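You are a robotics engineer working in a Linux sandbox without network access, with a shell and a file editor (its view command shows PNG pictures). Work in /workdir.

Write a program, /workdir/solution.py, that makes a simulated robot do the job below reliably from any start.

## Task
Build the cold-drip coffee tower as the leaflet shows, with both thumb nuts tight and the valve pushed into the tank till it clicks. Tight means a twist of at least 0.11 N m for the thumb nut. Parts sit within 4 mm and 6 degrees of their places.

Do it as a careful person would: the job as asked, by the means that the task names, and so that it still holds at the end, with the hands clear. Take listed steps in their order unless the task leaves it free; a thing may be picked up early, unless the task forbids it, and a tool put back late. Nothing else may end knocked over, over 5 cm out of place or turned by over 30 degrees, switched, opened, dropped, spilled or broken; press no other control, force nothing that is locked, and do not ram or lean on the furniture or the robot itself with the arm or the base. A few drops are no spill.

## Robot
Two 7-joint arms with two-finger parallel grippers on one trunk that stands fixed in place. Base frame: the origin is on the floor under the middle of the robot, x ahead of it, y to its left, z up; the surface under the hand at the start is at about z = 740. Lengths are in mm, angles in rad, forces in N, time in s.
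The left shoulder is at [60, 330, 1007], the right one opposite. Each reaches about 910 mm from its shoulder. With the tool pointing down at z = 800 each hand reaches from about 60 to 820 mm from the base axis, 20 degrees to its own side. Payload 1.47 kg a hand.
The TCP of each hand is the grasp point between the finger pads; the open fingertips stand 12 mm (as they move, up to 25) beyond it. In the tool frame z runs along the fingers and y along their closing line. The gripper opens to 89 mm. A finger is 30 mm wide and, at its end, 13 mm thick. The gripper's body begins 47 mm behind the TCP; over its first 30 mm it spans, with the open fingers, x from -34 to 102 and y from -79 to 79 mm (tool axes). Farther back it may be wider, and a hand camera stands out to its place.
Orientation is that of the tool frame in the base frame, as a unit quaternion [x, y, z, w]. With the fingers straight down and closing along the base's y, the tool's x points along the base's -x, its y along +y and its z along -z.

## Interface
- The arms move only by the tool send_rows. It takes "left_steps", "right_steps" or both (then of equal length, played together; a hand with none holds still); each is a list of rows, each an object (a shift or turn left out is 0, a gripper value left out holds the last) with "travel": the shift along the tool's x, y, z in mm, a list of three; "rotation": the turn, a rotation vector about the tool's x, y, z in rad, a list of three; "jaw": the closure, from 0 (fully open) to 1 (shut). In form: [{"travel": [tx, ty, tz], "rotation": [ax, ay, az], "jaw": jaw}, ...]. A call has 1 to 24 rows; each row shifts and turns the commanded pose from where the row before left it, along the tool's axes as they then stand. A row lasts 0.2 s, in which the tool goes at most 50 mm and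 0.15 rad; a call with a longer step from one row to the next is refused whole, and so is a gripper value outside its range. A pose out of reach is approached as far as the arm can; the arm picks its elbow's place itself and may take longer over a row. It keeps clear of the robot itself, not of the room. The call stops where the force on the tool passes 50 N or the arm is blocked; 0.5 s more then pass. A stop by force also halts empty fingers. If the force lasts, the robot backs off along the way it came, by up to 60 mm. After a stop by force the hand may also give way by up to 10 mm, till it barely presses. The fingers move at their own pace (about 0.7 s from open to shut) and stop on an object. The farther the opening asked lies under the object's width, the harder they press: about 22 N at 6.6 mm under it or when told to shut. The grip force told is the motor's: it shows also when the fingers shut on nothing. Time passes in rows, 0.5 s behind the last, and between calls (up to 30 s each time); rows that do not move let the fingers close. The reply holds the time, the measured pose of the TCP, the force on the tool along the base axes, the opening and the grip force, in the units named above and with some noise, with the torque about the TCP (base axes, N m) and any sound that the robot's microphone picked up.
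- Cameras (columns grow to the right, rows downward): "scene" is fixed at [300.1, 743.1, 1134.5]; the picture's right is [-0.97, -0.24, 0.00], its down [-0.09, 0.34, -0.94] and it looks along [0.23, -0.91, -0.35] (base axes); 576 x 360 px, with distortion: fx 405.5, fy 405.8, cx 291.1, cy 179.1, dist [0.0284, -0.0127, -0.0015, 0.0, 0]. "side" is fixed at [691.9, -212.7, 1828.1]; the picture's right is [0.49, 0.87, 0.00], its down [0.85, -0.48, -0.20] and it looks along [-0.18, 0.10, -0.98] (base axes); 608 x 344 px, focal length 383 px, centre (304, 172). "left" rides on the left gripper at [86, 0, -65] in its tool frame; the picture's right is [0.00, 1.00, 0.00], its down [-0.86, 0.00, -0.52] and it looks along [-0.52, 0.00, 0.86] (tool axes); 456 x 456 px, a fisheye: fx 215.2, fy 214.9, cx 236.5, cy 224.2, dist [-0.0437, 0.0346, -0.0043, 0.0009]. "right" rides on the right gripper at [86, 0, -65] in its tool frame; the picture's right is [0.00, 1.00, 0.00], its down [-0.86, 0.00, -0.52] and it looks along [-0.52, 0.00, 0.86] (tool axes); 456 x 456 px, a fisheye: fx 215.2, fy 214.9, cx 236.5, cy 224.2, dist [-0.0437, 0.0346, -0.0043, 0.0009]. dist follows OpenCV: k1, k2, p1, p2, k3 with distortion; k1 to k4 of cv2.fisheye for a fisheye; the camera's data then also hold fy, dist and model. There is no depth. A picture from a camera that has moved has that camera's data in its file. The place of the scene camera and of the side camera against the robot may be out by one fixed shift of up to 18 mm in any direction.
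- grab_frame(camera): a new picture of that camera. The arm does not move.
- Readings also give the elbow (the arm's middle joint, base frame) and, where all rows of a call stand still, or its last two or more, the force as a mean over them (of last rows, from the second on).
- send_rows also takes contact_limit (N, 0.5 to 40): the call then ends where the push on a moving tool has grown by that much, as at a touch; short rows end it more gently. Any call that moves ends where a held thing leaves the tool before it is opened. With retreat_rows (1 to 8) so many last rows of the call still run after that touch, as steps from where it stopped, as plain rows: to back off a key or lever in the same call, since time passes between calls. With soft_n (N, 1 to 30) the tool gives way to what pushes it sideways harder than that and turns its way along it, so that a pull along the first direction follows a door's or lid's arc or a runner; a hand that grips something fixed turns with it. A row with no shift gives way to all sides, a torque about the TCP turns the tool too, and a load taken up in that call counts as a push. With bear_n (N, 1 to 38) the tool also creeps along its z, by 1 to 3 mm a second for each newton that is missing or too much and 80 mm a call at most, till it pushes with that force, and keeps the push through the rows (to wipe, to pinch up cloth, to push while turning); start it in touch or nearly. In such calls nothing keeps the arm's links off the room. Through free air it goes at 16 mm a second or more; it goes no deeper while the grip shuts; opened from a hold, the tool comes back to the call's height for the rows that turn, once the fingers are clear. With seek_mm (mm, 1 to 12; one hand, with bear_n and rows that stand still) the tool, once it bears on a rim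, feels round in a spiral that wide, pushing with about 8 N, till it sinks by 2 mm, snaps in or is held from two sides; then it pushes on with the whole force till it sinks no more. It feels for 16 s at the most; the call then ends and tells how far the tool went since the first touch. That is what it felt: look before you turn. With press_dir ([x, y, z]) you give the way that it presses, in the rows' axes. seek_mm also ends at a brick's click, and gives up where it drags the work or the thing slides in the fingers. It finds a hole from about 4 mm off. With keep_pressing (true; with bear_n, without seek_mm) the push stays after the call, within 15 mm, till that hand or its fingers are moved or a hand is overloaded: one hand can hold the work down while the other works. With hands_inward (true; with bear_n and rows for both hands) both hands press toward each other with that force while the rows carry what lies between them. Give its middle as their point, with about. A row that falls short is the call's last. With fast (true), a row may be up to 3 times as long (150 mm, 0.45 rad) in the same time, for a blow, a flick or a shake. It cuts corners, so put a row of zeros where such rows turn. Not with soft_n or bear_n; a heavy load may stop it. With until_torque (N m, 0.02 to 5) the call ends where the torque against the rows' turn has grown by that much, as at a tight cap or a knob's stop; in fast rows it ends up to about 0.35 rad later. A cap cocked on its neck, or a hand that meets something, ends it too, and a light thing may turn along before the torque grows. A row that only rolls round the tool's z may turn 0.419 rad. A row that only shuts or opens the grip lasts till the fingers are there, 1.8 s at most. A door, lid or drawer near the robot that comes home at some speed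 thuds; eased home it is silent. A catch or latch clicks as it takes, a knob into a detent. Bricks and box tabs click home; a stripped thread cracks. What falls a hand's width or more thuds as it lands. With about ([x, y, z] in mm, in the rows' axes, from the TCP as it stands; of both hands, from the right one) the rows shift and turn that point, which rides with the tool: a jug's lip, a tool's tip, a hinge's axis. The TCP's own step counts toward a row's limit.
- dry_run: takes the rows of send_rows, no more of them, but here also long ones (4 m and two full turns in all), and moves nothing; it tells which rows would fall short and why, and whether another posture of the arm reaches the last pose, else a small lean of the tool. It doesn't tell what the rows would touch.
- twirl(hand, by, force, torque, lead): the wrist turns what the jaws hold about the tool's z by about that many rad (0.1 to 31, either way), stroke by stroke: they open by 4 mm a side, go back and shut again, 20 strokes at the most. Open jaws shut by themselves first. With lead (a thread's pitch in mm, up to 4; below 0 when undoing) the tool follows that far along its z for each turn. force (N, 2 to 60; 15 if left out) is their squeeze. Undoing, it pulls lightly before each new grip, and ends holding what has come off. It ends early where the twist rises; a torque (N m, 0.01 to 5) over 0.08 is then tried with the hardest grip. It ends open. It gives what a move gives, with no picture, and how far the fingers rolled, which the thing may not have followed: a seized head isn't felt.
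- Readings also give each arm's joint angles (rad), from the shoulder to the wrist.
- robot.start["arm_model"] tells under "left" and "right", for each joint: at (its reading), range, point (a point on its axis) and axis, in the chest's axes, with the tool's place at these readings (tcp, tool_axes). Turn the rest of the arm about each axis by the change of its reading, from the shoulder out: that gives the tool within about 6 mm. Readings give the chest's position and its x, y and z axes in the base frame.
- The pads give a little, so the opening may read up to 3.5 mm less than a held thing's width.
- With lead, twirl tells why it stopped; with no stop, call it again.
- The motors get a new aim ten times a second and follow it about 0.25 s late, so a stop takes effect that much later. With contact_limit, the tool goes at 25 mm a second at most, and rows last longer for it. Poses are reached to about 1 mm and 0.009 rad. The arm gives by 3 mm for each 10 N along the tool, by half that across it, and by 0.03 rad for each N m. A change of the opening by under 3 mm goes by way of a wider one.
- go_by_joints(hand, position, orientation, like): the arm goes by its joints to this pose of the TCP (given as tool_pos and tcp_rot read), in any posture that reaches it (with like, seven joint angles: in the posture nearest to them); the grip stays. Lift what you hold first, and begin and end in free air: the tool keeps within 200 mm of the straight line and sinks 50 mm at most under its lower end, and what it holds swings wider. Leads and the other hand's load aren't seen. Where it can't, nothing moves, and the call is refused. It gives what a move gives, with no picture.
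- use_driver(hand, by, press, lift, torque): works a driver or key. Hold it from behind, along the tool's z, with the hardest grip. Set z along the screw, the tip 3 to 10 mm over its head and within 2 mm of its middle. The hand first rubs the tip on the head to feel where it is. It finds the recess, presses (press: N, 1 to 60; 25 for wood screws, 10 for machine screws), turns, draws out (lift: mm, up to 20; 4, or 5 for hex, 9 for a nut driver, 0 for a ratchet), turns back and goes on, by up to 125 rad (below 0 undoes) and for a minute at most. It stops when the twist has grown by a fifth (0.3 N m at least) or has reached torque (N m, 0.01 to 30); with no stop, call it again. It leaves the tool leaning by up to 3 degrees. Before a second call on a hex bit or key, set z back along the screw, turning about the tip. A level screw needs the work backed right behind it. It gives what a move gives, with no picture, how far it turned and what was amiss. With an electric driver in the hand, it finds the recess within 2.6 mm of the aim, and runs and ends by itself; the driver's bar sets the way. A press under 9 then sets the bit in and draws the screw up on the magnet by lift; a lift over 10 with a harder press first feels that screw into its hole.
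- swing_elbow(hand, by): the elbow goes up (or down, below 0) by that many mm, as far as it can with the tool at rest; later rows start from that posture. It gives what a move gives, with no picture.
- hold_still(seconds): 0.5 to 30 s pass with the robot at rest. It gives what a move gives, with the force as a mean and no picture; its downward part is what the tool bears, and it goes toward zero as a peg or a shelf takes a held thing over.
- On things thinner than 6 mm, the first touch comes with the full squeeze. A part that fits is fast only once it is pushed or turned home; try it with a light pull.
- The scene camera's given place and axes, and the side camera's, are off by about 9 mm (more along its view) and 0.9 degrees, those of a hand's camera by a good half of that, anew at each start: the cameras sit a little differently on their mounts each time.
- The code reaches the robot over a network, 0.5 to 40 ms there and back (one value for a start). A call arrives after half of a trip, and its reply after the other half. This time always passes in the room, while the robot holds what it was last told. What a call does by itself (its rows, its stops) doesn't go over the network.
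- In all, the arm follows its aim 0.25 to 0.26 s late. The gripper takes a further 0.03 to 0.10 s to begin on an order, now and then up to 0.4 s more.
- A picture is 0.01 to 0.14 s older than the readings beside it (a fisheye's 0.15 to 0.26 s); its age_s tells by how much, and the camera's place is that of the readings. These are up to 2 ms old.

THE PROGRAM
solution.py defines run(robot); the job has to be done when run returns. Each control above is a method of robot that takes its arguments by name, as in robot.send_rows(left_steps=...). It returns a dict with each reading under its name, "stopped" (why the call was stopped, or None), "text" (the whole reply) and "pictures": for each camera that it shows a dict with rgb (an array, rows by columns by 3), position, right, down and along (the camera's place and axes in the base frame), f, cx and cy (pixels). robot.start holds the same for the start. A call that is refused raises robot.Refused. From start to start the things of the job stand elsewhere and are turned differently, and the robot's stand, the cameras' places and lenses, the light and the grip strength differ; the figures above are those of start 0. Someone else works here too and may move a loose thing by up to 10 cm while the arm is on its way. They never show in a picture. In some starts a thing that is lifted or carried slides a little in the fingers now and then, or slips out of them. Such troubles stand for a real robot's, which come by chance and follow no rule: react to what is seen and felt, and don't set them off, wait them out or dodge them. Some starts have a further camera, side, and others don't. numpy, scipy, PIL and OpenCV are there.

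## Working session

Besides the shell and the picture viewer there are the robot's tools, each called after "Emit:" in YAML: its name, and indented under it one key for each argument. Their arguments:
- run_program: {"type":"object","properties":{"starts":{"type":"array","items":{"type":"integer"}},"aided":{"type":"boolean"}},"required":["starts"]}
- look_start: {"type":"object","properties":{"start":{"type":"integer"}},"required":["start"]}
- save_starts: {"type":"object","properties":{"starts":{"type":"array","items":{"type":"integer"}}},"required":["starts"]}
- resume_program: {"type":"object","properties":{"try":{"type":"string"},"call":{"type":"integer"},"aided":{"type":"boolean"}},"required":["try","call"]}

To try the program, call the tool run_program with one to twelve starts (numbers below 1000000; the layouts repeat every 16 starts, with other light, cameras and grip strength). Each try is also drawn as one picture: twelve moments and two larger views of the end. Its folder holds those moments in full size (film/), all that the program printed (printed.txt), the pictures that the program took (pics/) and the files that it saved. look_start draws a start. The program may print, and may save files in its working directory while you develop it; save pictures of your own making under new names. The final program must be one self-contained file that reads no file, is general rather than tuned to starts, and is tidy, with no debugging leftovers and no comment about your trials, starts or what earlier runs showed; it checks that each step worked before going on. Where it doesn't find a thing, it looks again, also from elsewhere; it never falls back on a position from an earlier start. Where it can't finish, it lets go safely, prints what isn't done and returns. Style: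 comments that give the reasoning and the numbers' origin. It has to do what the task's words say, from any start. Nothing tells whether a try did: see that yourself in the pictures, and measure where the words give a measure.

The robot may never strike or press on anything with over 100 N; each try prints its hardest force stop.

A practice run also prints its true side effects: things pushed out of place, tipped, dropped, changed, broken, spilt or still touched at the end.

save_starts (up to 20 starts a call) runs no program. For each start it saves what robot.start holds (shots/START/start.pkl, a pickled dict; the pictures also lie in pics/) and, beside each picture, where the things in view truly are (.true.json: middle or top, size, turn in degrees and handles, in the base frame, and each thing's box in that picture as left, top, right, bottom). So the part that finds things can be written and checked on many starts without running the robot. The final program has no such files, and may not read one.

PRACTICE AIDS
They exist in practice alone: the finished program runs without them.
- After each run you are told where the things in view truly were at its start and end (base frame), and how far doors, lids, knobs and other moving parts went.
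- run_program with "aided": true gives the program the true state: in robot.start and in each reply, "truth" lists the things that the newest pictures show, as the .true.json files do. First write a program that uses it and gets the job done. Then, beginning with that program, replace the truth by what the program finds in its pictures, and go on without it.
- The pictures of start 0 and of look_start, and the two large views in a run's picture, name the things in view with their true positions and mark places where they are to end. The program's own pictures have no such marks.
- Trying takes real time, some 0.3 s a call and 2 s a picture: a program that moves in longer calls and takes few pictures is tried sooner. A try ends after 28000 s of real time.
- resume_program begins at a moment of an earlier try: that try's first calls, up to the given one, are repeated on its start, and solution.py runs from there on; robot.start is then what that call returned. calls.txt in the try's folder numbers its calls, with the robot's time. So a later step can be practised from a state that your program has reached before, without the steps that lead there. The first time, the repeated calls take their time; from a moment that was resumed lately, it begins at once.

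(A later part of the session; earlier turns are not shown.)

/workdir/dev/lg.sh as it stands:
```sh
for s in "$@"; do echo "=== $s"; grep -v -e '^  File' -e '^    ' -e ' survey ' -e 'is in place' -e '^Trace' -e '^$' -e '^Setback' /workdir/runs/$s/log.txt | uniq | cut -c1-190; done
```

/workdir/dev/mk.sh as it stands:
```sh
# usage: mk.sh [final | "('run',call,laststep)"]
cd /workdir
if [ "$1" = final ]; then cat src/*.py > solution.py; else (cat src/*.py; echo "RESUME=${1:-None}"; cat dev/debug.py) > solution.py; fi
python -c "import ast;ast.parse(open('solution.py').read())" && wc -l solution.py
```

Emit:
run_program:
  starts: [84,91]
  aided: true

```text
start 84: the program ran to its end; ended at 1315 s after 624 calls; force stops 0; side effects: none; picture: runs/033_start84/film.png
truly, at the start (base frame, mm): drip stand middle [636.0, -65.0, 864.0], turned -4.0 degrees; small carafe middle [768.0, -344.0, 785.0], turned 74.0 degrees; oak shelf middle [651.0, 136.0, 765.0], turned -90.0 degrees; grounds chamber middle [668.0, -295.0, 783.0], turned 83.0 degrees; filter disc middle [620.0, -446.0, 767.0], turned -79.0 degrees; drip spreader middle [476.0, -391.0, 756.0], turned -27.0 degrees; black shelf middle [746.0, 135.0, 765.0], turned -90.0 degrees; water tank middle [731.0, -186.0, 788.0], turned -69.0 degrees; tank lid middle [551.0, 346.0, 749.0], turned 73.0 degrees; thumb nut middle [489.0, 156.0, 757.0], turned -47.0 degrees; thumb nut middle [578.0, 198.0, 757.0], turned 51.0 degrees; drip valve middle [687.0, -411.0, 809.0], turned -83.0 degrees; shelf board middle [636.0, 136.0, 750.0], turned -90.0 degrees
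truly, at the end (base frame, mm): drip stand middle [558.0, -63.0, 864.0], turned -4.0 degrees; small carafe middle [558.0, -63.0, 799.0], turned 60.0 degrees; oak shelf middle [558.0, -64.0, 880.0], turned 176.0 degrees; grounds chamber middle [559.0, -63.0, 885.0], turned 129.0 degrees; filter disc middle [560.0, -63.0, 890.0], turned 12.0 degrees; drip spreader middle [558.0, -63.0, 921.0], turned -71.0 degrees; black shelf middle [557.0, -64.0, 970.0], turned -4.0 degrees; water tank middle [557.0, -63.0, 997.0], turned -39.0 degrees; tank lid middle [557.0, -63.0, 1047.0], turned 148.0 degrees; thumb nut middle [624.0, -68.0, 985.0], turned -140.0 degrees; thumb nut middle [492.0, -58.0, 985.0], turned 19.0 degrees; drip valve middle [557.0, -63.0, 1019.0], turned -53.0 degrees
Looking for the thumb nut again.
The tower is built.
sim 1315 real 2271 cpu 100

start 91: the program ran to its end; ended at 1335 s after 660 calls; force stops 0; side effects: none; picture: runs/033_start91/film.png
truly, at the start (base frame, mm): drip stand middle [565.0, -227.0, 864.0], turned -83.0 degrees; small carafe middle [657.0, -656.0, 777.0], turned -160.0 degrees; oak shelf middle [640.0, 45.0, 765.0], turned -90.0 degrees; grounds chamber middle [697.0, -466.0, 783.0], turned 106.0 degrees; filter disc middle [639.0, -547.0, 767.0], turned 32.0 degrees; drip spreader middle [570.0, -604.0, 756.0], turned 148.0 degrees; black shelf middle [735.0, 45.0, 765.0], turned -90.0 degrees; water tank middle [703.0, -154.0, 788.0], turned 169.0 degrees; tank lid middle [466.0, 100.0, 756.0], turned 1.0 degrees; thumb nut middle [579.0, 67.0, 757.0], turned 85.0 degrees; thumb nut middle [556.0, 190.0, 749.0], turned -10.0 degrees; drip valve middle [685.0, -545.0, 809.0], turned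 -90.0 degrees; shelf board middle [625.0, 45.0, 750.0], turned -90.0 degrees
truly, at the end (base frame, mm): drip stand middle [565.0, -227.0, 864.0], turned -83.0 degrees; small carafe middle [566.0, -226.0, 799.0], turned -123.0 degrees; oak shelf middle [566.0, -227.0, 880.0], turned -83.0 degrees; grounds chamber middle [566.0, -228.0, 885.0], turned 162.0 degrees; filter disc middle [568.0, -228.0, 890.0], turned 139.0 degrees; drip spreader middle [566.0, -228.0, 921.0], turned -164.0 degrees; black shelf middle [566.0, -227.0, 970.0], turned -83.0 degrees; water tank middle [566.0, -227.0, 997.0], turned -159.0 degrees; tank lid middle [566.0, -227.0, 1047.0], turned -60.0 degrees; thumb nut middle [557.0, -161.0, 985.0], turned -16.0 degrees; thumb nut middle [574.0, -292.0, 985.0], turned -122.0 degrees; drip valve middle [566.0, -227.0, 1019.0], turned -60.0 degrees
The tower is built.
sim 1335 real 2364 cpu 111
```

```bash
cd /workdir; uptime; ps aux --sort=-%cpu | head -5 | cut -c1-160; bash dev/lg.sh 033_start84 033_start91 | grep -e tower -e seat -e '##' -e === | cut -c1-140
```

```text
 23:45:13 up  7:13,  0 users,  load average: 0.07, 0.08, 0.09
USER       PID %CPU %MEM    VSZ   RSS TTY      STAT START   TIME COMMAND
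root         1  0.8  0.3  68588 13604 ?        S<Ll 16:31   3:34 /process_api --firecracker-init --addr 0.0.0.0:2024 --max-ws-buffer-size 32768 --block-local-co
root      5301  0.2  0.0      0     0 ?        I    23:00   0:07 [kdamond.0]
root        41  0.1  0.0      0     0 ?        SN   16:31   0:45 [khugepaged]
=== 033_start84
105 198   tower True 4  c 0.49 err [0.6 0.4 0. ] tilt 0/0 yaw -0.1 | host err [0.6 0.4 0. ] tilt 0/0 yaw -0.1
114 211   tower True 3  c 0.42 err [0.4 0.  0. ] tilt 0/0 yaw -0.2 | host err [0.4 0.  0. ] tilt 0/0 yaw -0.2
143 259   tower True 6  c 0.39 err [3.6 0.5 0. ] tilt 0/0 yaw 0.4 | host err [3.6 0.5 0. ] tilt 0/0 yaw 0.4
166 296   tower True 3  c 0.35 err [-0.   0.5  0. ] tilt 0/0 yaw 0.6 | host err [-0.   0.5  0. ] tilt 0/0 yaw 0.6
180 321   tower True 3  c 0.46 err [-0.2  0.5  0. ] tilt 0/0 yaw 0.6 | host err [-0.2  0.5  0. ] tilt 0/0 yaw 0.6
180 321   seat c 0.45 err [ 0.4 -0.1  0.3] tilt 0/0 z 21.8 cpu 39
205 365   tower True 3  c 0.45 err [-0.7  0.5  0. ] tilt 0/0 yaw 0.5 | host err [-0.7  0.5  0. ] tilt 0/0 yaw 0.5
220 388   tower True 3  c 0.46 err [-1.3  0.6  0. ] tilt 0/0 yaw 0.4 | host err [-1.3  0.6  0. ] tilt 0/0 yaw 0.4
220 388   seat c 0.50 err [-0.5  0.3  1. ] tilt 0/0 yaw 0.3 z 135.5 cpu 44
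245 431   tower True 3  c 0.44 err [0.1 0.6 0. ] tilt 0/0 yaw 0.4 | host err [0.8 0.3 0.7] tilt 0/0 yaw 0.3
263 455   tower True 3  c 0.52 err [ 0.3  1.  -0. ] tilt 0/0 yaw 0.4 | host err [0.9 0.5 0.5] tilt 0/0 yaw 0.3
263 455   seat c 0.47 err [ 0.1  0.1 -0.2] tilt 0/0 z 109.8 cpu 49
286 495   tower True 3  c 0.50 err [ 0.4  0.7 -0. ] tilt 0/0 yaw 0.4 | host err [ 0.2 -0.1 -0.2] tilt 0/0
300 512   tower True 3  c 0.45 err [ 0.6  0.8 -0. ] tilt 0/0 yaw 0.4 | host err [ 0.5 -0.  -0.2] tilt 0/0
300 512   seat c 0.35 err [ 0.5  0.7 -1.5] tilt 1/0 z 129.5 cpu 53
323 548   tower True 3  c 0.49 err [ 0.2  0.7 -0. ] tilt 0/0 yaw 0.5 | host err [ 0.2 -0.2 -0. ] tilt 0/0
337 567   tower True 3  c 0.50 err [ 0.1  0.7 -0. ] tilt 0/0 yaw 0.5 | host err [ 0.1 -0.2  0. ] tilt 0/0
337 567   seat c 0.46 err [ 0.2 -0.2  0.8] tilt 0/0 z 173.1 cpu 57
362 610   tower True 3  c 0.42 err [-1.1  0.  -0. ] tilt 0/0 yaw 0.5 | host err [-1.1  0.  -0. ] tilt 0/0 yaw 0.5
376 629   tower True 3  c 0.27 err [-2.  -0.5 -0. ] tilt 0/0 yaw 0.6 | host err [-2.  -0.5 -0. ] tilt 0/0 yaw 0.6
376 629   seat c 0.38 err [-1.2 -0.9  1. ] tilt 0/0 yaw -0.2 z 225.5 cpu 66
385 650 ## Looking for the thumb nut again.
408 687   tower True 3  c 0.43 err [-1.5  0.6 -0. ] tilt 0/0 yaw 0.4 | host err [-1.5  0.6 -0. ] tilt 0/0 yaw 0.4
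426 710   tower True 3  c 0.40 err [-1.7  0.5 -0. ] tilt 0/0 yaw 0.4 | host err [-1.7  0.5 -0. ] tilt 0/0 yaw 0.4
426 710   seat c 0.42 err [-1.3 -0.3  1.2] tilt 1/0 z 243.1 cpu 74
444 883   tower True 3  c 0.44 err [-1.7 -0.4 -0. ] tilt 0/0 yaw -0.4 | host err [-1.7 -0.4 -0. ] tilt 0/0 yaw -0.4
444 883   seat c 0.43 err [-1.2 -0.5  0.2] tilt 1/0 z 236.2 cpu 76
470 929   tower True 3  c 0.40 err [-0.1 -0.4 -0. ] tilt 0/0 yaw -0.3 | host err [-0.1 -0.4 -0. ] tilt 0/0 yaw -0.3
488 952   tower True 3  c 0.44 err [-0.3  0.4 -0. ] tilt 0/0 yaw -0.3 | host err [-0.3  0.4 -0. ] tilt 0/0 yaw -0.3
488 952   seat c 0.42 err [-0.1  0.2  0.4] tilt 1/0 z 242.3 cpu 80
506 1126   tower True 3  c 0.47 err [ 0.3 -0.1 -0. ] tilt 0/0 yaw -0.3 | host err [ 0.3 -0.1 -0. ] tilt 0/0 yaw -0.3
506 1126   seat c 0.40 err [ 0.2 -0.2 -0.1] tilt 2/0 z 235.8 cpu 81
529 1162   tower True 3  c 0.47 err [-0.3 -0.  -0. ] tilt 0/0 yaw -0.3 | host err [0.1 0.5 0.9] tilt 0/0 yaw -0.2
543 1183   tower True 3  c 0.44 err [ 0.1 -0.2 -0. ] tilt 0/0 yaw -0.2 | host err [0.2 0.3 0.7] tilt 0/0 yaw -0.2
543 1183   seat c 0.38 err [-0.7  1.  -0.4] tilt 0/0 z 207.9 cpu 87
567 1223   tower True 3  c 0.46 err [ 0.4  0.3 -0. ] tilt 0/0 yaw -0.2 | host err [-0.4  1.4 -0.4] tilt 0/0
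581 1243   tower True 3  c 0.48 err [ 0.2  0.4 -0. ] tilt 0/0 yaw -0.1 | host err [ 0.4  0.6 -0.3] tilt 0/0
581 1243   seat c 0.44 err [ 0.3  0.2 -0.8] tilt 0/0 z 217.0 cpu 93
607 1290   tower True 3  c 0.54 err [-1.2 -0.2 -0. ] tilt 0/0 yaw -0.2 | host err [-1.1  0.1 -0.3] tilt 0/0
621 1309   tower True 3  c 0.46 err [-1.5 -0.3 -0. ] tilt 0/0 yaw -0.3 | host err [-1.6  0.  -0.2] tilt 0/0
621 1309   seat c 0.37 err [-1.8 -0.1  1.2] tilt 1/0 z 299.6 cpu 100
624 1315 ## The tower is built.
=== 033_start91
109 194   tower True 6  c 0.51 err [ 0.6  0.8 -0. ] tilt 0/0 yaw 0.3 | host err [ 0.6  0.8 -0. ] tilt 0/0 yaw 0.3
133 235   tower True 3  c 0.37 err [ 0.6  1.  -0. ] tilt 0/0 yaw 0.3 | host err [ 0.6  1.  -0. ] tilt 0/0 yaw 0.3
147 260   tower True 3  c 0.44 err [ 0.7  1.  -0. ] tilt 0/0 yaw 0.2 | host err [ 0.7  1.  -0. ] tilt 0/0 yaw 0.2
147 260   seat c 0.42 err [0.2 0.4 0.4] tilt 0/0 z 21.9 cpu 37
171 302   tower True 3  c 0.39 err [ 0.3  0.9 -0. ] tilt 0/0 yaw 0.1 | host err [ 0.3  0.9 -0. ] tilt 0/0 yaw 0.1
186 326   tower True 3  c 0.40 err [0.1 0.7 0. ] tilt 0/0 yaw 0.3 | host err [0.1 0.7 0. ] tilt 0/0 yaw 0.3
186 326   seat c 0.40 err [0.3 0.8 0.7] tilt 0/0 yaw 0.1 z 135.2 cpu 40
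209 366   tower True 3  c 0.48 err [0.1 0.7 0. ] tilt 0/0 yaw 0.4 | host err [0.3 0.8 0.7] tilt 0/0 yaw 0.2
223 386   tower True 3  c 0.42 err [ 0.5  0.  -0. ] tilt 0/0 yaw 0.4 | host err [-0.4  0.3  0.6] tilt 0/0 yaw 0.2
223 386   seat c 0.45 err [-0.3  0.4  0.3] tilt 0/0 z 110.3 cpu 44
247 444   tower True 3  c 0.44 err [ 0.4  0.6 -0. ] tilt 0/0 yaw 0.4 | host err [-0.3  0.9  0.3] tilt 0/0
261 461   tower True 3  c 0.45 err [ 0.4  0.3 -0. ] tilt 0/0 yaw 0.3 | host err [-0.3  0.7  0.3] tilt 0/0
261 461   seat c 0.42 err [-0.7  0.4 -0.9] tilt 1/0 z 130.1 cpu 60
285 500   tower True 3  c 0.45 err [ 0.5  0.8 -0. ] tilt 0/0 yaw 0.4 | host err [-0.1  1.4  0.2] tilt 0/0
299 518   tower True 3  c 0.45 err [ 0.1  0.3 -0. ] tilt 0/0 yaw 0.3 | host err [-0.4  0.7  0.2] tilt 0/0
299 518   seat c 0.41 err [0.  0.6 0.9] tilt 1/0 z 173.3 cpu 64
346 601   tower True 3  c 0.38 err [ 1.   0.4 -0. ] tilt 0/0 yaw 0.1 | host err [ 1.   0.4 -0. ] tilt 0/0 yaw 0.1
364 626   tower True 3  c 0.32 err [ 1.3 -0.  -0. ] tilt 0/0 yaw 0.2 | host err [ 1.3 -0.  -0. ] tilt 0/0 yaw 0.2
364 626   seat c 0.41 err [0.5 0.8 0.4] tilt 0/0 yaw 0.2 z 224.9 cpu 82
387 671   tower True 3  c 0.43 err [ 1.1  0.2 -0. ] tilt 0/0 yaw 0.1 | host err [ 1.1  0.2 -0. ] tilt 0/0 yaw 0.1
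413 701   tower True 3  c 0.42 err [ 1. -0. -0.] tilt 0/0 yaw 0.2 | host err [ 1. -0. -0.] tilt 0/0 yaw 0.2
413 701   seat c 0.40 err [ 0.5 -0.   0.3] tilt 1/0 z 242.2 cpu 86
431 865   tower True 3  c 0.42 err [ 0.3  0.2 -0. ] tilt 0/0 yaw 0.2 | host err [ 0.3  0.2 -0. ] tilt 0/0 yaw 0.2
431 865   seat c 0.42 err [-0.5 -0.1 -0.2] tilt 2/0 z 235.7 cpu 87
480 946   tower True 3  c 0.43 err [ 1.1  0.1 -0. ] tilt 0/0 yaw 0.0 | host err [ 1.1  0.1 -0. ] tilt 0/0 yaw 0.0
526 994   tower True 3  c 0.44 err [ 0.8 -0.1 -0. ] tilt 0/0 yaw -0.3 | host err [ 0.8 -0.1 -0. ] tilt 0/0 yaw -0.3
526 994   seat c 0.42 err [ 0.2  0.5 -0.1] tilt 3/0 z 241.8 cpu 96
544 1158   tower True 3  c 0.47 err [ 1.2  0.4 -0. ] tilt 0/0 yaw -0.0 | host err [ 1.2  0.4 -0. ] tilt 0/0 yaw -0.0
544 1158   seat c 0.42 err [-0.4  0.1 -0.2] tilt 1/0 z 235.7 cpu 97
567 1196   tower True 3  c 0.47 err [ 1.   0.2 -0. ] tilt 0/0 yaw 0.0 | host err [ 0.5 -0.2  0.3] tilt 0/0 yaw -0.1
581 1215   tower True 3  c 0.50 err [ 1.2  0.4 -0. ] tilt 0/0 yaw 0.1 | host err [0.9 0.1 0.2] tilt 0/0 yaw 0.1
581 1215   seat c 0.44 err [ 0.1 -0.1 -0. ] tilt 0/0 z 208.3 cpu 102
605 1253   tower True 3  c 0.46 err [ 1.2  0.7 -0. ] tilt 0/0 yaw 0.1 | host err [ 0.3  0.2 -0.1] tilt 0/0
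619 1272   tower True 3  c 0.49 err [ 1.4  0.7 -0. ] tilt 0/0 yaw -0.0 | host err [ 0.5  0.3 -0. ] tilt 0/0
619 1272   seat c 0.45 err [ 0.6  0.6 -0.9] tilt 0/0 z 216.9 cpu 106
643 1311   tower True 3  c 0.47 err [ 1.4  0.8 -0. ] tilt 0/0 yaw 0.0 | host err [ 0.5  0.2 -0.1] tilt 0/0
657 1330   tower True 3  c 0.46 err [ 1.5  0.5 -0. ] tilt 0/0 yaw 0.0 | host err [ 0.4 -0.2 -0.1] tilt 0/0
657 1330   seat c 0.41 err [ 0.8 -0.4  0.6] tilt 1/0 z 299.0 cpu 111
660 1335 ## The tower is built.
```

```bash
cd /workdir; bash dev/mk.sh final; awk 'length>120' solution.py | head; cp solution.py dev/final_v1.py
```

```text
2197 solution.py
```

Emit:
run_program:
  starts: [96,97,98,99,100,101,102,103,104,106,108,109]

```text
start 96: the program ran to its end; ended at 1300 s after 584 calls; force stops 0; side effects: none; picture: runs/034_start96/film.png
truly, at the start (base frame, mm): drip stand middle [528.0, -130.0, 864.0], turned -90.0 degrees; small carafe middle [456.0, -346.0, 785.0], turned 100.0 degrees; oak shelf middle [537.0, 128.0, 765.0], turned -94.0 degrees; grounds chamber middle [672.0, -462.0, 783.0], turned 26.0 degrees; filter disc middle [604.0, -542.0, 759.0], turned -161.0 degrees; drip spreader middle [481.0, -555.0, 748.0], turned -45.0 degrees; black shelf middle [632.0, 121.0, 765.0], turned -94.0 degrees; water tank middle [647.0, -181.0, 788.0], turned 44.0 degrees; tank lid middle [384.0, 279.0, 753.0], turned 72.0 degrees; thumb nut middle [599.0, 260.0, 752.0], turned 171.0 degrees; thumb nut middle [491.0, 249.0, 757.0], turned -106.0 degrees; drip valve middle [585.0, -445.0, 809.0], turned -90.0 degrees; shelf board middle [522.0, 129.0, 750.0], turned -94.0 degrees; glassware board middle [525.0, -385.0, 762.0], turned -90.0 degrees
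truly, at the end (base frame, mm): drip stand middle [526.0, -131.0, 864.0], turned -90.0 degrees; small carafe middle [525.0, -130.0, 799.0], turned 114.0 degrees; oak shelf middle [526.0, -131.0, 880.0], turned -90.0 degrees; grounds chamber middle [527.0, -130.0, 885.0], turned 25.0 degrees; filter disc middle [528.0, -130.0, 890.0], turned -147.0 degrees; drip spreader middle [527.0, -130.0, 921.0], turned 0.0 degrees; black shelf middle [526.0, -131.0, 970.0], turned -90.0 degrees; water tank middle [526.0, -132.0, 997.0], turned 45.0 degrees; tank lid middle [526.0, -133.0, 1047.0], turned 19.0 degrees; thumb nut middle [527.0, -65.0, 985.0], turned 101.0 degrees; thumb nut middle [526.0, -197.0, 985.0], turned -62.0 degrees; drip valve middle [526.0, -132.0, 1019.0], turned -15.0 degrees
The carafe is in place.
The oak shelf is in place.
The grounds chamber is in place.
The filter disc is in place.
The drip spreader is in place.
The black shelf is in place.
The thumb nut is in place.
The thumb nut is in place.
The water tank is in place.
The drip valve is in place.
The tank lid is in place.
The tower is built.

start 97: the program ran to its end; ended at 1444 s after 666 calls; force stops 0; side effects: none; picture: runs/034_start97/film.png
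truly, at the start (base frame, mm): drip stand middle [588.0, -99.0, 864.0], turned -24.0 degrees; small carafe middle [745.0, -358.0, 785.0], turned -84.0 degrees; oak shelf middle [647.0, 182.0, 765.0], turned -93.0 degrees; grounds chamber middle [760.0, -208.0, 775.0], turned -164.0 degrees; filter disc middle [689.0, -483.0, 759.0], turned 34.0 degrees; drip spreader middle [584.0, -493.0, 748.0], turned -71.0 degrees; black shelf middle [742.0, 177.0, 765.0], turned -93.0 degrees; water tank middle [763.0, -13.0, 788.0], turned -172.0 degrees; tank lid middle [549.0, 358.0, 749.0], turned 75.0 degrees; thumb nut middle [517.0, 143.0, 757.0], turned 154.0 degrees; thumb nut middle [626.0, 338.0, 749.0], turned -91.0 degrees; drip valve middle [685.0, -395.0, 809.0], turned -90.0 degrees; shelf board middle [632.0, 183.0, 750.0], turned -93.0 degrees; glassware board middle [625.0, -335.0, 762.0], turned -90.0 degrees
truly, at the end (base frame, mm): drip stand middle [588.0, -100.0, 864.0], turned -26.0 degrees; small carafe middle [589.0, -100.0, 799.0], turned -88.0 degrees; oak shelf middle [589.0, -101.0, 880.0], turned -26.0 degrees; grounds chamber middle [589.0, -102.0, 885.0], turned -103.0 degrees; filter disc middle [590.0, -103.0, 890.0], turned -6.0 degrees; drip spreader middle [590.0, -103.0, 921.0], turned -27.0 degrees; black shelf middle [589.0, -101.0, 970.0], turned -26.0 degrees; water tank middle [588.0, -101.0, 997.0], turned 173.0 degrees; tank lid middle [587.0, -101.0, 1047.0], turned 35.0 degrees; thumb nut middle [648.0, -129.0, 985.0], turned 76.0 degrees; thumb nut middle [529.0, -72.0, 985.0], turned -160.0 degrees; drip valve middle [588.0, -101.0, 1019.0], turned -120.0 degrees
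Looking for the carafe again.
The carafe is in place.
The oak shelf is in place.
The grounds chamber is in place.
The filter disc is in place.
The drip spreader is in place.
The black shelf is in place.
The thumb nut is in place.
The thumb nut is in place.
The water tank is in place.
The drip valve is in place.
Setback: the tank lid has left the fingers.
Looking for the tank lid again.
The tank lid is in place.
The tower is built.

start 98: the program ran to its end; ended at 1261 s after 616 calls; force stops 0; side effects: none; picture: runs/034_start98/film.png
truly, at the start (base frame, mm): drip stand middle [557.0, -139.0, 864.0], turned 95.0 degrees; small carafe middle [428.0, -342.0, 785.0], turned -18.0 degrees; oak shelf middle [488.0, 149.0, 765.0], turned -90.0 degrees; grounds chamber middle [525.0, -304.0, 783.0], turned -106.0 degrees; filter disc middle [313.0, -532.0, 759.0], turned -172.0 degrees; drip spreader middle [420.0, -559.0, 748.0], turned 118.0 degrees; black shelf middle [583.0, 150.0, 765.0], turned -90.0 degrees; water tank middle [589.0, -440.0, 796.0], turned 162.0 degrees; tank lid middle [361.0, 144.0, 756.0], turned 69.0 degrees; thumb nut middle [350.0, 241.0, 757.0], turned -179.0 degrees; thumb nut middle [480.0, 308.0, 749.0], turned 56.0 degrees; drip valve middle [531.0, -439.0, 809.0], turned -92.0 degrees; shelf board middle [473.0, 149.0, 750.0], turned -90.0 degrees; glassware board middle [473.0, -378.0, 762.0], turned -92.0 degrees; tower leaflet middle [758.0, -64.0, 873.0], turned -88.0 degrees
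truly, at the end (base frame, mm): drip stand middle [557.0, -137.0, 864.0], turned 96.0 degrees; small carafe middle [557.0, -137.0, 799.0], turned -2.0 degrees; oak shelf middle [557.0, -137.0, 880.0], turned -84.0 degrees; grounds chamber middle [558.0, -137.0, 885.0], turned -90.0 degrees; filter disc middle [559.0, -136.0, 890.0], turned -145.0 degrees; drip spreader middle [559.0, -137.0, 921.0], turned 164.0 degrees; black shelf middle [557.0, -137.0, 970.0], turned -84.0 degrees; water tank middle [558.0, -137.0, 997.0], turned -153.0 degrees; tank lid middle [559.0, -137.0, 1047.0], turned -36.0 degrees; thumb nut middle [549.0, -72.0, 985.0], turned 107.0 degrees; thumb nut middle [564.0, -203.0, 985.0], turned -20.0 degrees; drip valve middle [558.0, -137.0, 1019.0], turned -47.0 degrees; glassware board middle [473.0, -378.0, 762.0], turned -92.0 degrees; fresh cartridge middle [540.0, 668.0, 825.0], turned -90.0 degrees
The carafe is in place.
The oak shelf is in place.
The grounds chamber is in place.
The filter disc is in place.
The drip spreader is in place.
The black shelf is in place.
The thumb nut is in place.
The thumb nut is in place.
The water tank is in place.
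The drip valve is in place.
The tank lid is in place.
The tower is built.

start 99: the program ran to its end; ended at 1288 s after 612 calls; force stops 0; side effects: none; picture: runs/034_start99/film.png
truly, at the start (base frame, mm): drip stand middle [438.0, -105.0, 864.0], turned 59.0 degrees; small carafe middle [295.0, -305.0, 782.0], turned 127.0 degrees; oak shelf middle [494.0, 166.0, 765.0], turned -89.0 degrees; grounds chamber middle [602.0, -64.0, 775.0], turned -36.0 degrees; filter disc middle [427.0, -460.0, 767.0], turned 39.0 degrees; drip spreader middle [550.0, -511.0, 754.0], turned 25.0 degrees; black shelf middle [589.0, 167.0, 765.0], turned -89.0 degrees; water tank middle [548.0, -279.0, 796.0], turned 142.0 degrees; tank lid middle [315.0, 94.0, 755.0], turned 161.0 degrees; thumb nut middle [509.0, 303.0, 753.0], turned -169.0 degrees; thumb nut middle [399.0, 251.0, 757.0], turned -142.0 degrees; drip valve middle [535.0, -445.0, 809.0], turned -90.0 degrees; shelf board middle [479.0, 166.0, 750.0], turned -89.0 degrees; glassware board middle [475.0, -385.0, 762.0], turned -90.0 degrees; tower leaflet middle [762.0, -135.0, 873.0], turned -91.0 degrees; scrap tray middle [535.0, 460.0, 755.0], turned -90.0 degrees
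truly, at the end (base frame, mm): drip stand middle [438.0, -105.0, 864.0], turned 59.0 degrees; small carafe middle [437.0, -105.0, 799.0], turned -158.0 degrees; oak shelf middle [437.0, -105.0, 880.0], turned -121.0 degrees; grounds chamber middle [438.0, -106.0, 885.0], turned -50.0 degrees; filter disc middle [438.0, -107.0, 890.0], turned 117.0 degrees; drip spreader middle [438.0, -107.0, 921.0], turned 28.0 degrees; black shelf middle [437.0, -105.0, 970.0], turned -121.0 degrees; water tank middle [437.0, -106.0, 997.0], turned 172.0 degrees; tank lid middle [437.0, -105.0, 1047.0], turned 104.0 degrees; thumb nut middle [403.0, -161.0, 985.0], turned 63.0 degrees; thumb nut middle [472.0, -48.0, 985.0], turned -175.0 degrees; drip valve middle [437.0, -106.0, 1019.0], turned 15.0 degrees; glassware board middle [475.0, -385.0, 762.0], turned -90.0 degrees
The carafe is in place.
The oak shelf is in place.
The grounds chamber is in place.
The filter disc is in place.
The drip spreader is in place.
The black shelf is in place.
The thumb nut is in place.
The thumb nut is in place.
The water tank is in place.
The drip valve is in place.
The tank lid is in place.
The tower is built.

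start 100: the program ran to its end; ended at 1350 s after 641 calls; force stops 0; side effects: none; picture: runs/034_start100/film.png
truly, at the start (base frame, mm): drip stand middle [636.0, -65.0, 864.0], turned -4.0 degrees; small carafe middle [768.0, -344.0, 785.0], turned 74.0 degrees; oak shelf middle [651.0, 136.0, 765.0], turned -90.0 degrees; grounds chamber middle [668.0, -295.0, 783.0], turned 83.0 degrees; filter disc middle [620.0, -446.0, 767.0], turned -79.0 degrees; drip spreader middle [476.0, -391.0, 756.0], turned -27.0 degrees; black shelf middle [746.0, 135.0, 765.0], turned -90.0 degrees; water tank middle [731.0, -186.0, 788.0], turned -69.0 degrees; tank lid middle [551.0, 346.0, 749.0], turned 73.0 degrees; thumb nut middle [489.0, 156.0, 757.0], turned -47.0 degrees; thumb nut middle [578.0, 198.0, 757.0], turned 51.0 degrees; drip valve middle [687.0, -411.0, 809.0], turned -83.0 degrees; shelf board middle [636.0, 136.0, 750.0], turned -90.0 degrees
truly, at the end (base frame, mm): drip stand middle [560.0, -65.0, 864.0], turned -5.0 degrees; small carafe middle [561.0, -64.0, 799.0], turned 86.0 degrees; oak shelf middle [561.0, -64.0, 880.0], turned 175.0 degrees; grounds chamber middle [562.0, -64.0, 885.0], turned 98.0 degrees; filter disc middle [562.0, -63.0, 890.0], turned -79.0 degrees; drip spreader middle [562.0, -65.0, 921.0], turned 14.0 degrees; black shelf middle [560.0, -65.0, 970.0], turned -4.0 degrees; water tank middle [559.0, -65.0, 997.0], turned -48.0 degrees; tank lid middle [558.0, -65.0, 1047.0], turned 118.0 degrees; thumb nut middle [626.0, -70.0, 985.0], turned -103.0 degrees; thumb nut middle [495.0, -60.0, 985.0], turned 45.0 degrees; drip valve middle [559.0, -65.0, 1019.0], turned -159.0 degrees
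The carafe is in place.
The oak shelf is in place.
The grounds chamber is in place.
The filter disc is in place.
The drip spreader is in place.
The black shelf is in place.
The thumb nut is in place.
The thumb nut is in place.
The water tank is in place.
The drip valve is in place.
The tank lid is in place.
The tower is built.

start 101: the program ran to its end; ended at 1375 s after 645 calls; force stops 0; side effects: none; picture: runs/034_start101/film.png
truly, at the start (base frame, mm): drip stand middle [596.0, 14.0, 864.0], turned -23.0 degrees; small carafe middle [514.0, -428.0, 782.0], turned 162.0 degrees; oak shelf middle [640.0, 245.0, 765.0], turned -90.0 degrees; grounds chamber middle [595.0, -145.0, 775.0], turned -160.0 degrees; filter disc middle [705.0, -432.0, 759.0], turned 158.0 degrees; drip spreader middle [761.0, -318.0, 756.0], turned 3.0 degrees; black shelf middle [735.0, 245.0, 765.0], turned -90.0 degrees; water tank middle [619.0, -310.0, 796.0], turned -39.0 degrees; tank lid middle [467.0, 190.0, 756.0], turned 3.0 degrees; thumb nut middle [576.0, 283.0, 757.0], turned 153.0 degrees; thumb nut middle [455.0, 358.0, 753.0], turned -161.0 degrees; drip valve middle [685.0, -345.0, 809.0], turned -90.0 degrees; shelf board middle [625.0, 245.0, 750.0], turned -90.0 degrees
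truly, at the end (base frame, mm): drip stand middle [538.0, 28.0, 864.0], turned -13.0 degrees; small carafe middle [538.0, 29.0, 799.0], turned -154.0 degrees; oak shelf middle [539.0, 28.0, 880.0], turned -14.0 degrees; grounds chamber middle [540.0, 28.0, 885.0], turned -130.0 degrees; filter disc middle [541.0, 28.0, 890.0], turned 154.0 degrees; drip spreader middle [540.0, 27.0, 921.0], turned -18.0 degrees; black shelf middle [539.0, 28.0, 970.0], turned -13.0 degrees; water tank middle [539.0, 29.0, 997.0], turned -9.0 degrees; tank lid middle [538.0, 29.0, 1047.0], turned 78.0 degrees; thumb nut middle [474.0, 44.0, 985.0], turned 68.0 degrees; thumb nut middle [603.0, 13.0, 985.0], turned -122.0 degrees; drip valve middle [539.0, 29.0, 1019.0], turned -15.0 degrees
The carafe is in place.
The oak shelf is in place.
The grounds chamber is in place.
The filter disc is in place.
The drip spreader is in place.
The black shelf is in place.
The thumb nut is in place.
The thumb nut is in place.
The water tank is in place.
The drip valve is in place.
The tank lid is in place.
The tower is built.

start 102: the program ran to its end; ended at 1816 s after 819 calls; force stops 0; side effects: none; picture: runs/034_start102/film.png
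truly, at the start (base frame, mm): drip stand middle [560.0, -203.0, 864.0], turned -19.0 degrees; small carafe middle [536.0, -591.0, 777.0], turned -50.0 degrees; oak shelf middle [532.0, 116.0, 765.0], turned -87.0 degrees; grounds chamber middle [456.0, -365.0, 783.0], turned 63.0 degrees; filter disc middle [594.0, -403.0, 767.0], turned 64.0 degrees; drip spreader middle [672.0, -415.0, 756.0], turned 89.0 degrees; black shelf middle [627.0, 120.0, 765.0], turned -87.0 degrees; water tank middle [503.0, -494.0, 796.0], turned -108.0 degrees; tank lid middle [430.0, 82.0, 756.0], turned -80.0 degrees; thumb nut middle [459.0, 152.0, 757.0], turned -166.0 degrees; thumb nut middle [342.0, 36.0, 752.0], turned -81.0 degrees; drip valve middle [585.0, -495.0, 809.0], turned -90.0 degrees; glassware board middle [525.0, -435.0, 762.0], turned -90.0 degrees; shelf board middle [517.0, 115.0, 750.0], turned -87.0 degrees; tower leaflet middle [805.0, -129.0, 873.0], turned -89.0 degrees
truly, at the end (base frame, mm): drip stand middle [560.0, -202.0, 864.0], turned -19.0 degrees; small carafe middle [560.0, -203.0, 799.0], turned 25.0 degrees; oak shelf middle [559.0, -202.0, 880.0], turned 161.0 degrees; grounds chamber middle [559.0, -203.0, 885.0], turned 107.0 degrees; filter disc middle [560.0, -204.0, 890.0], turned 49.0 degrees; drip spreader middle [559.0, -203.0, 921.0], turned 73.0 degrees; black shelf middle [559.0, -202.0, 970.0], turned -19.0 degrees; water tank middle [560.0, -203.0, 997.0], turned -28.0 degrees; tank lid middle [560.0, -203.0, 1047.0], turned -111.0 degrees; thumb nut middle [498.0, -181.0, 985.0], turned -152.0 degrees; thumb nut middle [623.0, -224.0, 985.0], turned 134.0 degrees; drip valve middle [560.0, -203.0, 1019.0], turned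 -90.0 degrees
The carafe is in place.
The oak shelf is in place.
The grounds chamber is in place.
The filter disc is in place.
The drip spreader is in place.
The black shelf is in place.
The thumb nut is in place.
Setback: the thumb nut isn't seen twice in the same place.
The thumb nut is in place.
Looking for the water tank again.
The water tank is in place.
The drip valve is in place.
The tank lid is in place.
The tower is built.

start 103: the program ran to its end; ended at 1483 s after 706 calls; force stops 0; side effects: none; picture: runs/034_start103/film.png
truly, at the start (base frame, mm): drip stand middle [701.0, -114.0, 864.0], turned 172.0 degrees; small carafe middle [556.0, -254.0, 785.0], turned 89.0 degrees; oak shelf middle [693.0, 177.0, 765.0], turned -90.0 degrees; grounds chamber middle [746.0, -488.0, 775.0], turned 45.0 degrees; filter disc middle [661.0, -341.0, 767.0], turned 116.0 degrees; drip spreader middle [578.0, -507.0, 748.0], turned 148.0 degrees; black shelf middle [788.0, 177.0, 765.0], turned -90.0 degrees; water tank middle [610.0, -427.0, 796.0], turned 164.0 degrees; tank lid middle [582.0, 192.0, 756.0], turned 149.0 degrees; thumb nut middle [709.0, 349.0, 749.0], turned 45.0 degrees; thumb nut middle [503.0, 203.0, 749.0], turned -164.0 degrees; drip valve middle [735.0, -395.0, 809.0], turned -90.0 degrees; shelf board middle [678.0, 177.0, 750.0], turned -90.0 degrees; glassware board middle [675.0, -335.0, 762.0], turned -90.0 degrees
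truly, at the end (base frame, mm): drip stand middle [583.0, -114.0, 864.0], turned 173.0 degrees; small carafe middle [584.0, -114.0, 799.0], turned 89.0 degrees; oak shelf middle [584.0, -115.0, 880.0], turned 173.0 degrees; grounds chamber middle [585.0, -115.0, 885.0], turned 105.0 degrees; filter disc middle [586.0, -116.0, 890.0], turned 79.0 degrees; drip spreader middle [585.0, -115.0, 921.0], turned -121.0 degrees; black shelf middle [584.0, -114.0, 970.0], turned 173.0 degrees; water tank middle [584.0, -113.0, 997.0], turned -106.0 degrees; tank lid middle [583.0, -113.0, 1047.0], turned 134.0 degrees; thumb nut middle [518.0, -107.0, 985.0], turned -47.0 degrees; thumb nut middle [649.0, -122.0, 985.0], turned 150.0 degrees; drip valve middle [584.0, -113.0, 1019.0], turned -60.0 degrees
The carafe is in place.
The oak shelf is in place.
The grounds chamber is in place.
The filter disc is in place.
The drip spreader is in place.
The black shelf is in place.
Setback: the thumb nut has left the fingers.
Looking for the thumb nut again.
The thumb nut is in place.
The thumb nut is in place.
The water tank is in place.
The drip valve is in place.
The tank lid is in place.
The tower is built.

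start 104: the program ran to its end; ended at 1268 s after 590 calls; force stops 0; side effects: none; picture: runs/034_start104/film.png
truly, at the start (base frame, mm): drip stand middle [554.0, -79.0, 864.0], turned 0.0 degrees; small carafe middle [697.0, -373.0, 785.0], turned 138.0 degrees; oak shelf middle [592.0, 150.0, 765.0], turned -87.0 degrees; grounds chamber middle [571.0, -455.0, 783.0], turned 90.0 degrees; filter disc middle [442.0, -297.0, 767.0], turned 63.0 degrees; drip spreader middle [417.0, -459.0, 755.0], turned -169.0 degrees; black shelf middle [687.0, 155.0, 765.0], turned -87.0 degrees; water tank middle [693.0, -193.0, 788.0], turned 148.0 degrees; tank lid middle [550.0, 331.0, 749.0], turned 105.0 degrees; thumb nut middle [405.0, 222.0, 754.0], turned -152.0 degrees; thumb nut middle [527.0, 179.0, 757.0], turned 103.0 degrees; drip valve middle [640.0, -411.0, 809.0], turned -88.0 degrees; glassware board middle [579.0, -353.0, 762.0], turned -88.0 degrees; shelf board middle [577.0, 149.0, 750.0], turned -87.0 degrees
truly, at the end (base frame, mm): drip stand middle [555.0, -78.0, 864.0], turned 0.0 degrees; small carafe middle [555.0, -78.0, 799.0], turned 123.0 degrees; oak shelf middle [554.0, -78.0, 880.0], turned -180.0 degrees; grounds chamber middle [555.0, -77.0, 885.0], turned 150.0 degrees; filter disc middle [556.0, -77.0, 890.0], turned 36.0 degrees; drip spreader middle [554.0, -77.0, 921.0], turned -66.0 degrees; black shelf middle [555.0, -78.0, 970.0], turned 1.0 degrees; water tank middle [555.0, -77.0, 997.0], turned 134.0 degrees; tank lid middle [555.0, -77.0, 1047.0], turned 154.0 degrees; thumb nut middle [489.0, -79.0, 985.0], turned 109.0 degrees; thumb nut middle [621.0, -78.0, 985.0], turned 26.0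 degrees; drip valve middle [555.0, -77.0, 1019.0], turned -91.0 degrees
The carafe is in place.
The oak shelf is in place.
The grounds chamber is in place.
The filter disc is in place.
The drip spreader is in place.
The black shelf is in place.
The thumb nut is in place.
The thumb nut is in place.
The water tank is in place.
The drip valve is in place.
The tank lid is in place.
The tower is built.

start 106: the program ran to its end; ended at 158 s after 90 calls; force stops 1, the hardest at 55 N; side effects: none; picture: runs/034_start106/film.png
truly, at the start (base frame, mm): drip stand middle [468.0, -52.0, 864.0], turned 86.0 degrees; small carafe middle [514.0, -331.0, 785.0], turned 174.0 degrees; oak shelf middle [540.0, 195.0, 765.0], turned -90.0 degrees; grounds chamber middle [562.0, -485.0, 764.0], turned 28.0 degrees; filter disc middle [587.0, -299.0, 767.0], turned 99.0 degrees; drip spreader middle [684.0, -479.0, 748.0], turned 49.0 degrees; black shelf middle [635.0, 195.0, 765.0], turned -90.0 degrees; water tank middle [619.0, -205.0, 796.0], turned -28.0 degrees; tank lid middle [445.0, 176.0, 756.0], turned 69.0 degrees; thumb nut middle [450.0, 323.0, 754.0], turned -173.0 degrees; thumb nut middle [353.0, 134.0, 753.0], turned 69.0 degrees; drip valve middle [594.0, -363.0, 809.0], turned -87.0 degrees; shelf board middle [525.0, 195.0, 750.0], turned -90.0 degrees; glassware board middle [530.0, -306.0, 762.0], turned -87.0 degrees
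truly, at the end (base frame, mm): drip stand middle [433.0, -42.0, 864.0], turned 111.0 degrees; small carafe middle [514.0, -331.0, 785.0], turned 174.0 degrees; oak shelf middle [540.0, 195.0, 765.0], turned -90.0 degrees; grounds chamber middle [562.0, -485.0, 764.0], turned 28.0 degrees; filter disc middle [587.0, -299.0, 767.0], turned 99.0 degrees; drip spreader middle [684.0, -479.0, 748.0], turned 49.0 degrees; black shelf middle [635.0, 195.0, 765.0], turned -90.0 degrees; water tank middle [619.0, -205.0, 796.0], turned -28.0 degrees; tank lid middle [445.0, 176.0, 756.0], turned 69.0 degrees; thumb nut middle [450.0, 323.0, 754.0], turned -173.0 degrees; thumb nut middle [353.0, 134.0, 753.0], turned 69.0 degrees; drip valve middle [594.0, -363.0, 809.0], turned -87.0 degrees
Giving up: the left arm fell short of its goal.
Not done: carafe, oak shelf, grounds chamber, filter disc, drip spreader, black shelf, thumb nut, thumb nut, water tank, drip valve, tank lid.

start 108: the program ran to its end; ended at 1278 s after 585 calls; force stops 0; side effects: none; picture: runs/034_start108/film.png
truly, at the start (base frame, mm): drip stand middle [471.0, -57.0, 864.0], turned 179.0 degrees; small carafe middle [480.0, -304.0, 785.0], turned 101.0 degrees; oak shelf middle [549.0, 176.0, 765.0], turned -91.0 degrees; grounds chamber middle [743.0, -415.0, 764.0], turned -81.0 degrees; filter disc middle [512.0, -506.0, 759.0], turned -71.0 degrees; drip spreader middle [676.0, -322.0, 756.0], turned -110.0 degrees; black shelf middle [644.0, 174.0, 765.0], turned -91.0 degrees; water tank middle [623.0, -53.0, 788.0], turned -162.0 degrees; tank lid middle [364.0, 161.0, 754.0], turned -77.0 degrees; thumb nut middle [411.0, 334.0, 749.0], turned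 -18.0 degrees; thumb nut middle [414.0, 248.0, 757.0], turned 101.0 degrees; drip valve middle [585.0, -395.0, 809.0], turned -90.0 degrees; shelf board middle [534.0, 177.0, 750.0], turned -91.0 degrees; glassware board middle [525.0, -335.0, 762.0], turned -90.0 degrees
truly, at the end (base frame, mm): drip stand middle [471.0, -56.0, 864.0], turned 180.0 degrees; small carafe middle [472.0, -55.0, 799.0], turned 131.0 degrees; oak shelf middle [471.0, -56.0, 880.0], turned -1.0 degrees; grounds chamber middle [472.0, -55.0, 885.0], turned -115.0 degrees; filter disc middle [471.0, -56.0, 890.0], turned -30.0 degrees; drip spreader middle [471.0, -55.0, 921.0], turned -94.0 degrees; black shelf middle [471.0, -55.0, 970.0], turned -1.0 degrees; water tank middle [472.0, -55.0, 997.0], turned -147.0 degrees; tank lid middle [472.0, -55.0, 1047.0], turned -124.0 degrees; thumb nut middle [537.0, -56.0, 985.0], turned -52.0 degrees; thumb nut middle [405.0, -55.0, 985.0], turned 106.0 degrees; drip valve middle [472.0, -55.0, 1019.0], turned -60.0 degrees
The carafe is in place.
The oak shelf is in place.
The grounds chamber is in place.
The filter disc is in place.
The drip spreader is in place.
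The black shelf is in place.
The thumb nut is in place.
The thumb nut is in place.
The water tank is in place.
The drip valve is in place.
The tank lid is in place.
The tower is built.

start 109: the program ran to its end; ended at 1621 s after 751 calls; force stops 0; side effects: none; picture: runs/034_start109/film.png
truly, at the start (base frame, mm): drip stand middle [587.0, -181.0, 864.0], turned 52.0 degrees; small carafe middle [627.0, -563.0, 783.0], turned -150.0 degrees; oak shelf middle [643.0, 84.0, 765.0], turned -91.0 degrees; grounds chamber middle [739.0, -154.0, 775.0], turned -138.0 degrees; filter disc middle [459.0, -380.0, 763.0], turned 132.0 degrees; drip spreader middle [549.0, -405.0, 756.0], turned -137.0 degrees; black shelf middle [738.0, 83.0, 765.0], turned -91.0 degrees; water tank middle [795.0, -472.0, 788.0], turned -41.0 degrees; tank lid middle [538.0, 102.0, 756.0], turned -173.0 degrees; thumb nut middle [693.0, 211.0, 754.0], turned -108.0 degrees; thumb nut middle [471.0, 241.0, 749.0], turned -173.0 degrees; drip valve middle [688.0, -493.0, 809.0], turned -92.0 degrees; shelf board middle [628.0, 85.0, 750.0], turned -91.0 degrees
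truly, at the end (base frame, mm): drip stand middle [587.0, -180.0, 864.0], turned 52.0 degrees; small carafe middle [586.0, -180.0, 799.0], turned -146.0 degrees; oak shelf middle [586.0, -180.0, 880.0], turned 52.0 degrees; grounds chamber middle [585.0, -180.0, 885.0], turned 159.0 degrees; filter disc middle [585.0, -181.0, 890.0], turned -86.0 degrees; drip spreader middle [585.0, -180.0, 921.0], turned -135.0 degrees; black shelf middle [588.0, -180.0, 970.0], turned -128.0 degrees; water tank middle [588.0, -180.0, 997.0], turned 36.0 degrees; tank lid middle [589.0, -180.0, 1047.0], turned 173.0 degrees; thumb nut middle [546.0, -232.0, 985.0], turned 104.0 degrees; thumb nut middle [628.0, -128.0, 985.0], turned 76.0 degrees; drip valve middle [588.0, -180.0, 1019.0], turned -47.0 degrees
The carafe is in place.
The oak shelf is in place.
The grounds chamber is in place.
The filter disc is in place.
The drip spreader is in place.
The black shelf is in place.
The thumb nut is in place.
Setback: the thumb nut has left the fingers.
Looking for the thumb nut again.
The thumb nut is in place.
The water tank is in place.
The drip valve is in place.
Looking for the tank lid again.
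The tank lid is in place.
The tower is built.
```

```bash
cd /workdir; tail -32 runs/034_start106/calls.txt | cut -c1-330; ls runs/034_start106 runs/034_start106/pics | head -100 | tr '\n' ' '
```

```text
59 100.0 s send_rows
60 101.0 s hold_still
61 101.0 s grab_frame
62 104.9 s send_rows
63 106.0 s hold_still
64 106.0 s grab_frame
65 109.3 s send_rows
66 110.3 s hold_still
67 110.3 s grab_frame
68 113.8 s send_rows
69 117.0 s send_rows
70 119.2 s go_by_joints
71 120.2 s hold_still
72 120.2 s grab_frame
73 124.3 s send_rows
74 127.7 s send_rows
75 131.0 s send_rows
76 132.0 s hold_still
77 132.1 s grab_frame
78 135.1 s send_rows
79 136.2 s hold_still
80 136.2 s grab_frame
81 139.4 s send_rows
82 140.5 s hold_still
83 140.5 s grab_frame
84 143.8 s send_rows
85 145.2 s go_by_joints
86 147.6 s send_rows
87 149.3 s send_rows
88 150.1 s send_rows
89 154.1 s send_rows
90 158.2 s go_by_joints
runs/034_start106: calls.txt film film.png pics printed.txt solution.py  runs/034_start106/pics: 000_left.json 000_left.png 000_right.json 000_right.png 000_scene.json 000_scene.png 000_side.json 000_side.png 007_left.json 007_left.png 011_left.json 011_left.png 014_left.json 014_left.png 018_left.json 018_left.png 021_left.json 021_left.png 025_left.json 025_left.png 035_right.json 035_right.png 038_right.json 038_right.png 042_right.json 042_right.png 045_right.json 045_right.png 049_right.json 049_right.png 053_right.json 053_right.png 057_right.json 057_right.png 061_right.json 061_right.png 064_right.json 064_right.png 068_right.json 068_right.png 072_right.json 072_right.png 075_right.json 075_right.png 079_right.json 079_right.png 082_right.json 082_right.png 089_right.json 089_right.png 095_left.json 095_left.png 099_left.json 099_left.png 102_left.json 102_left.png 
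```

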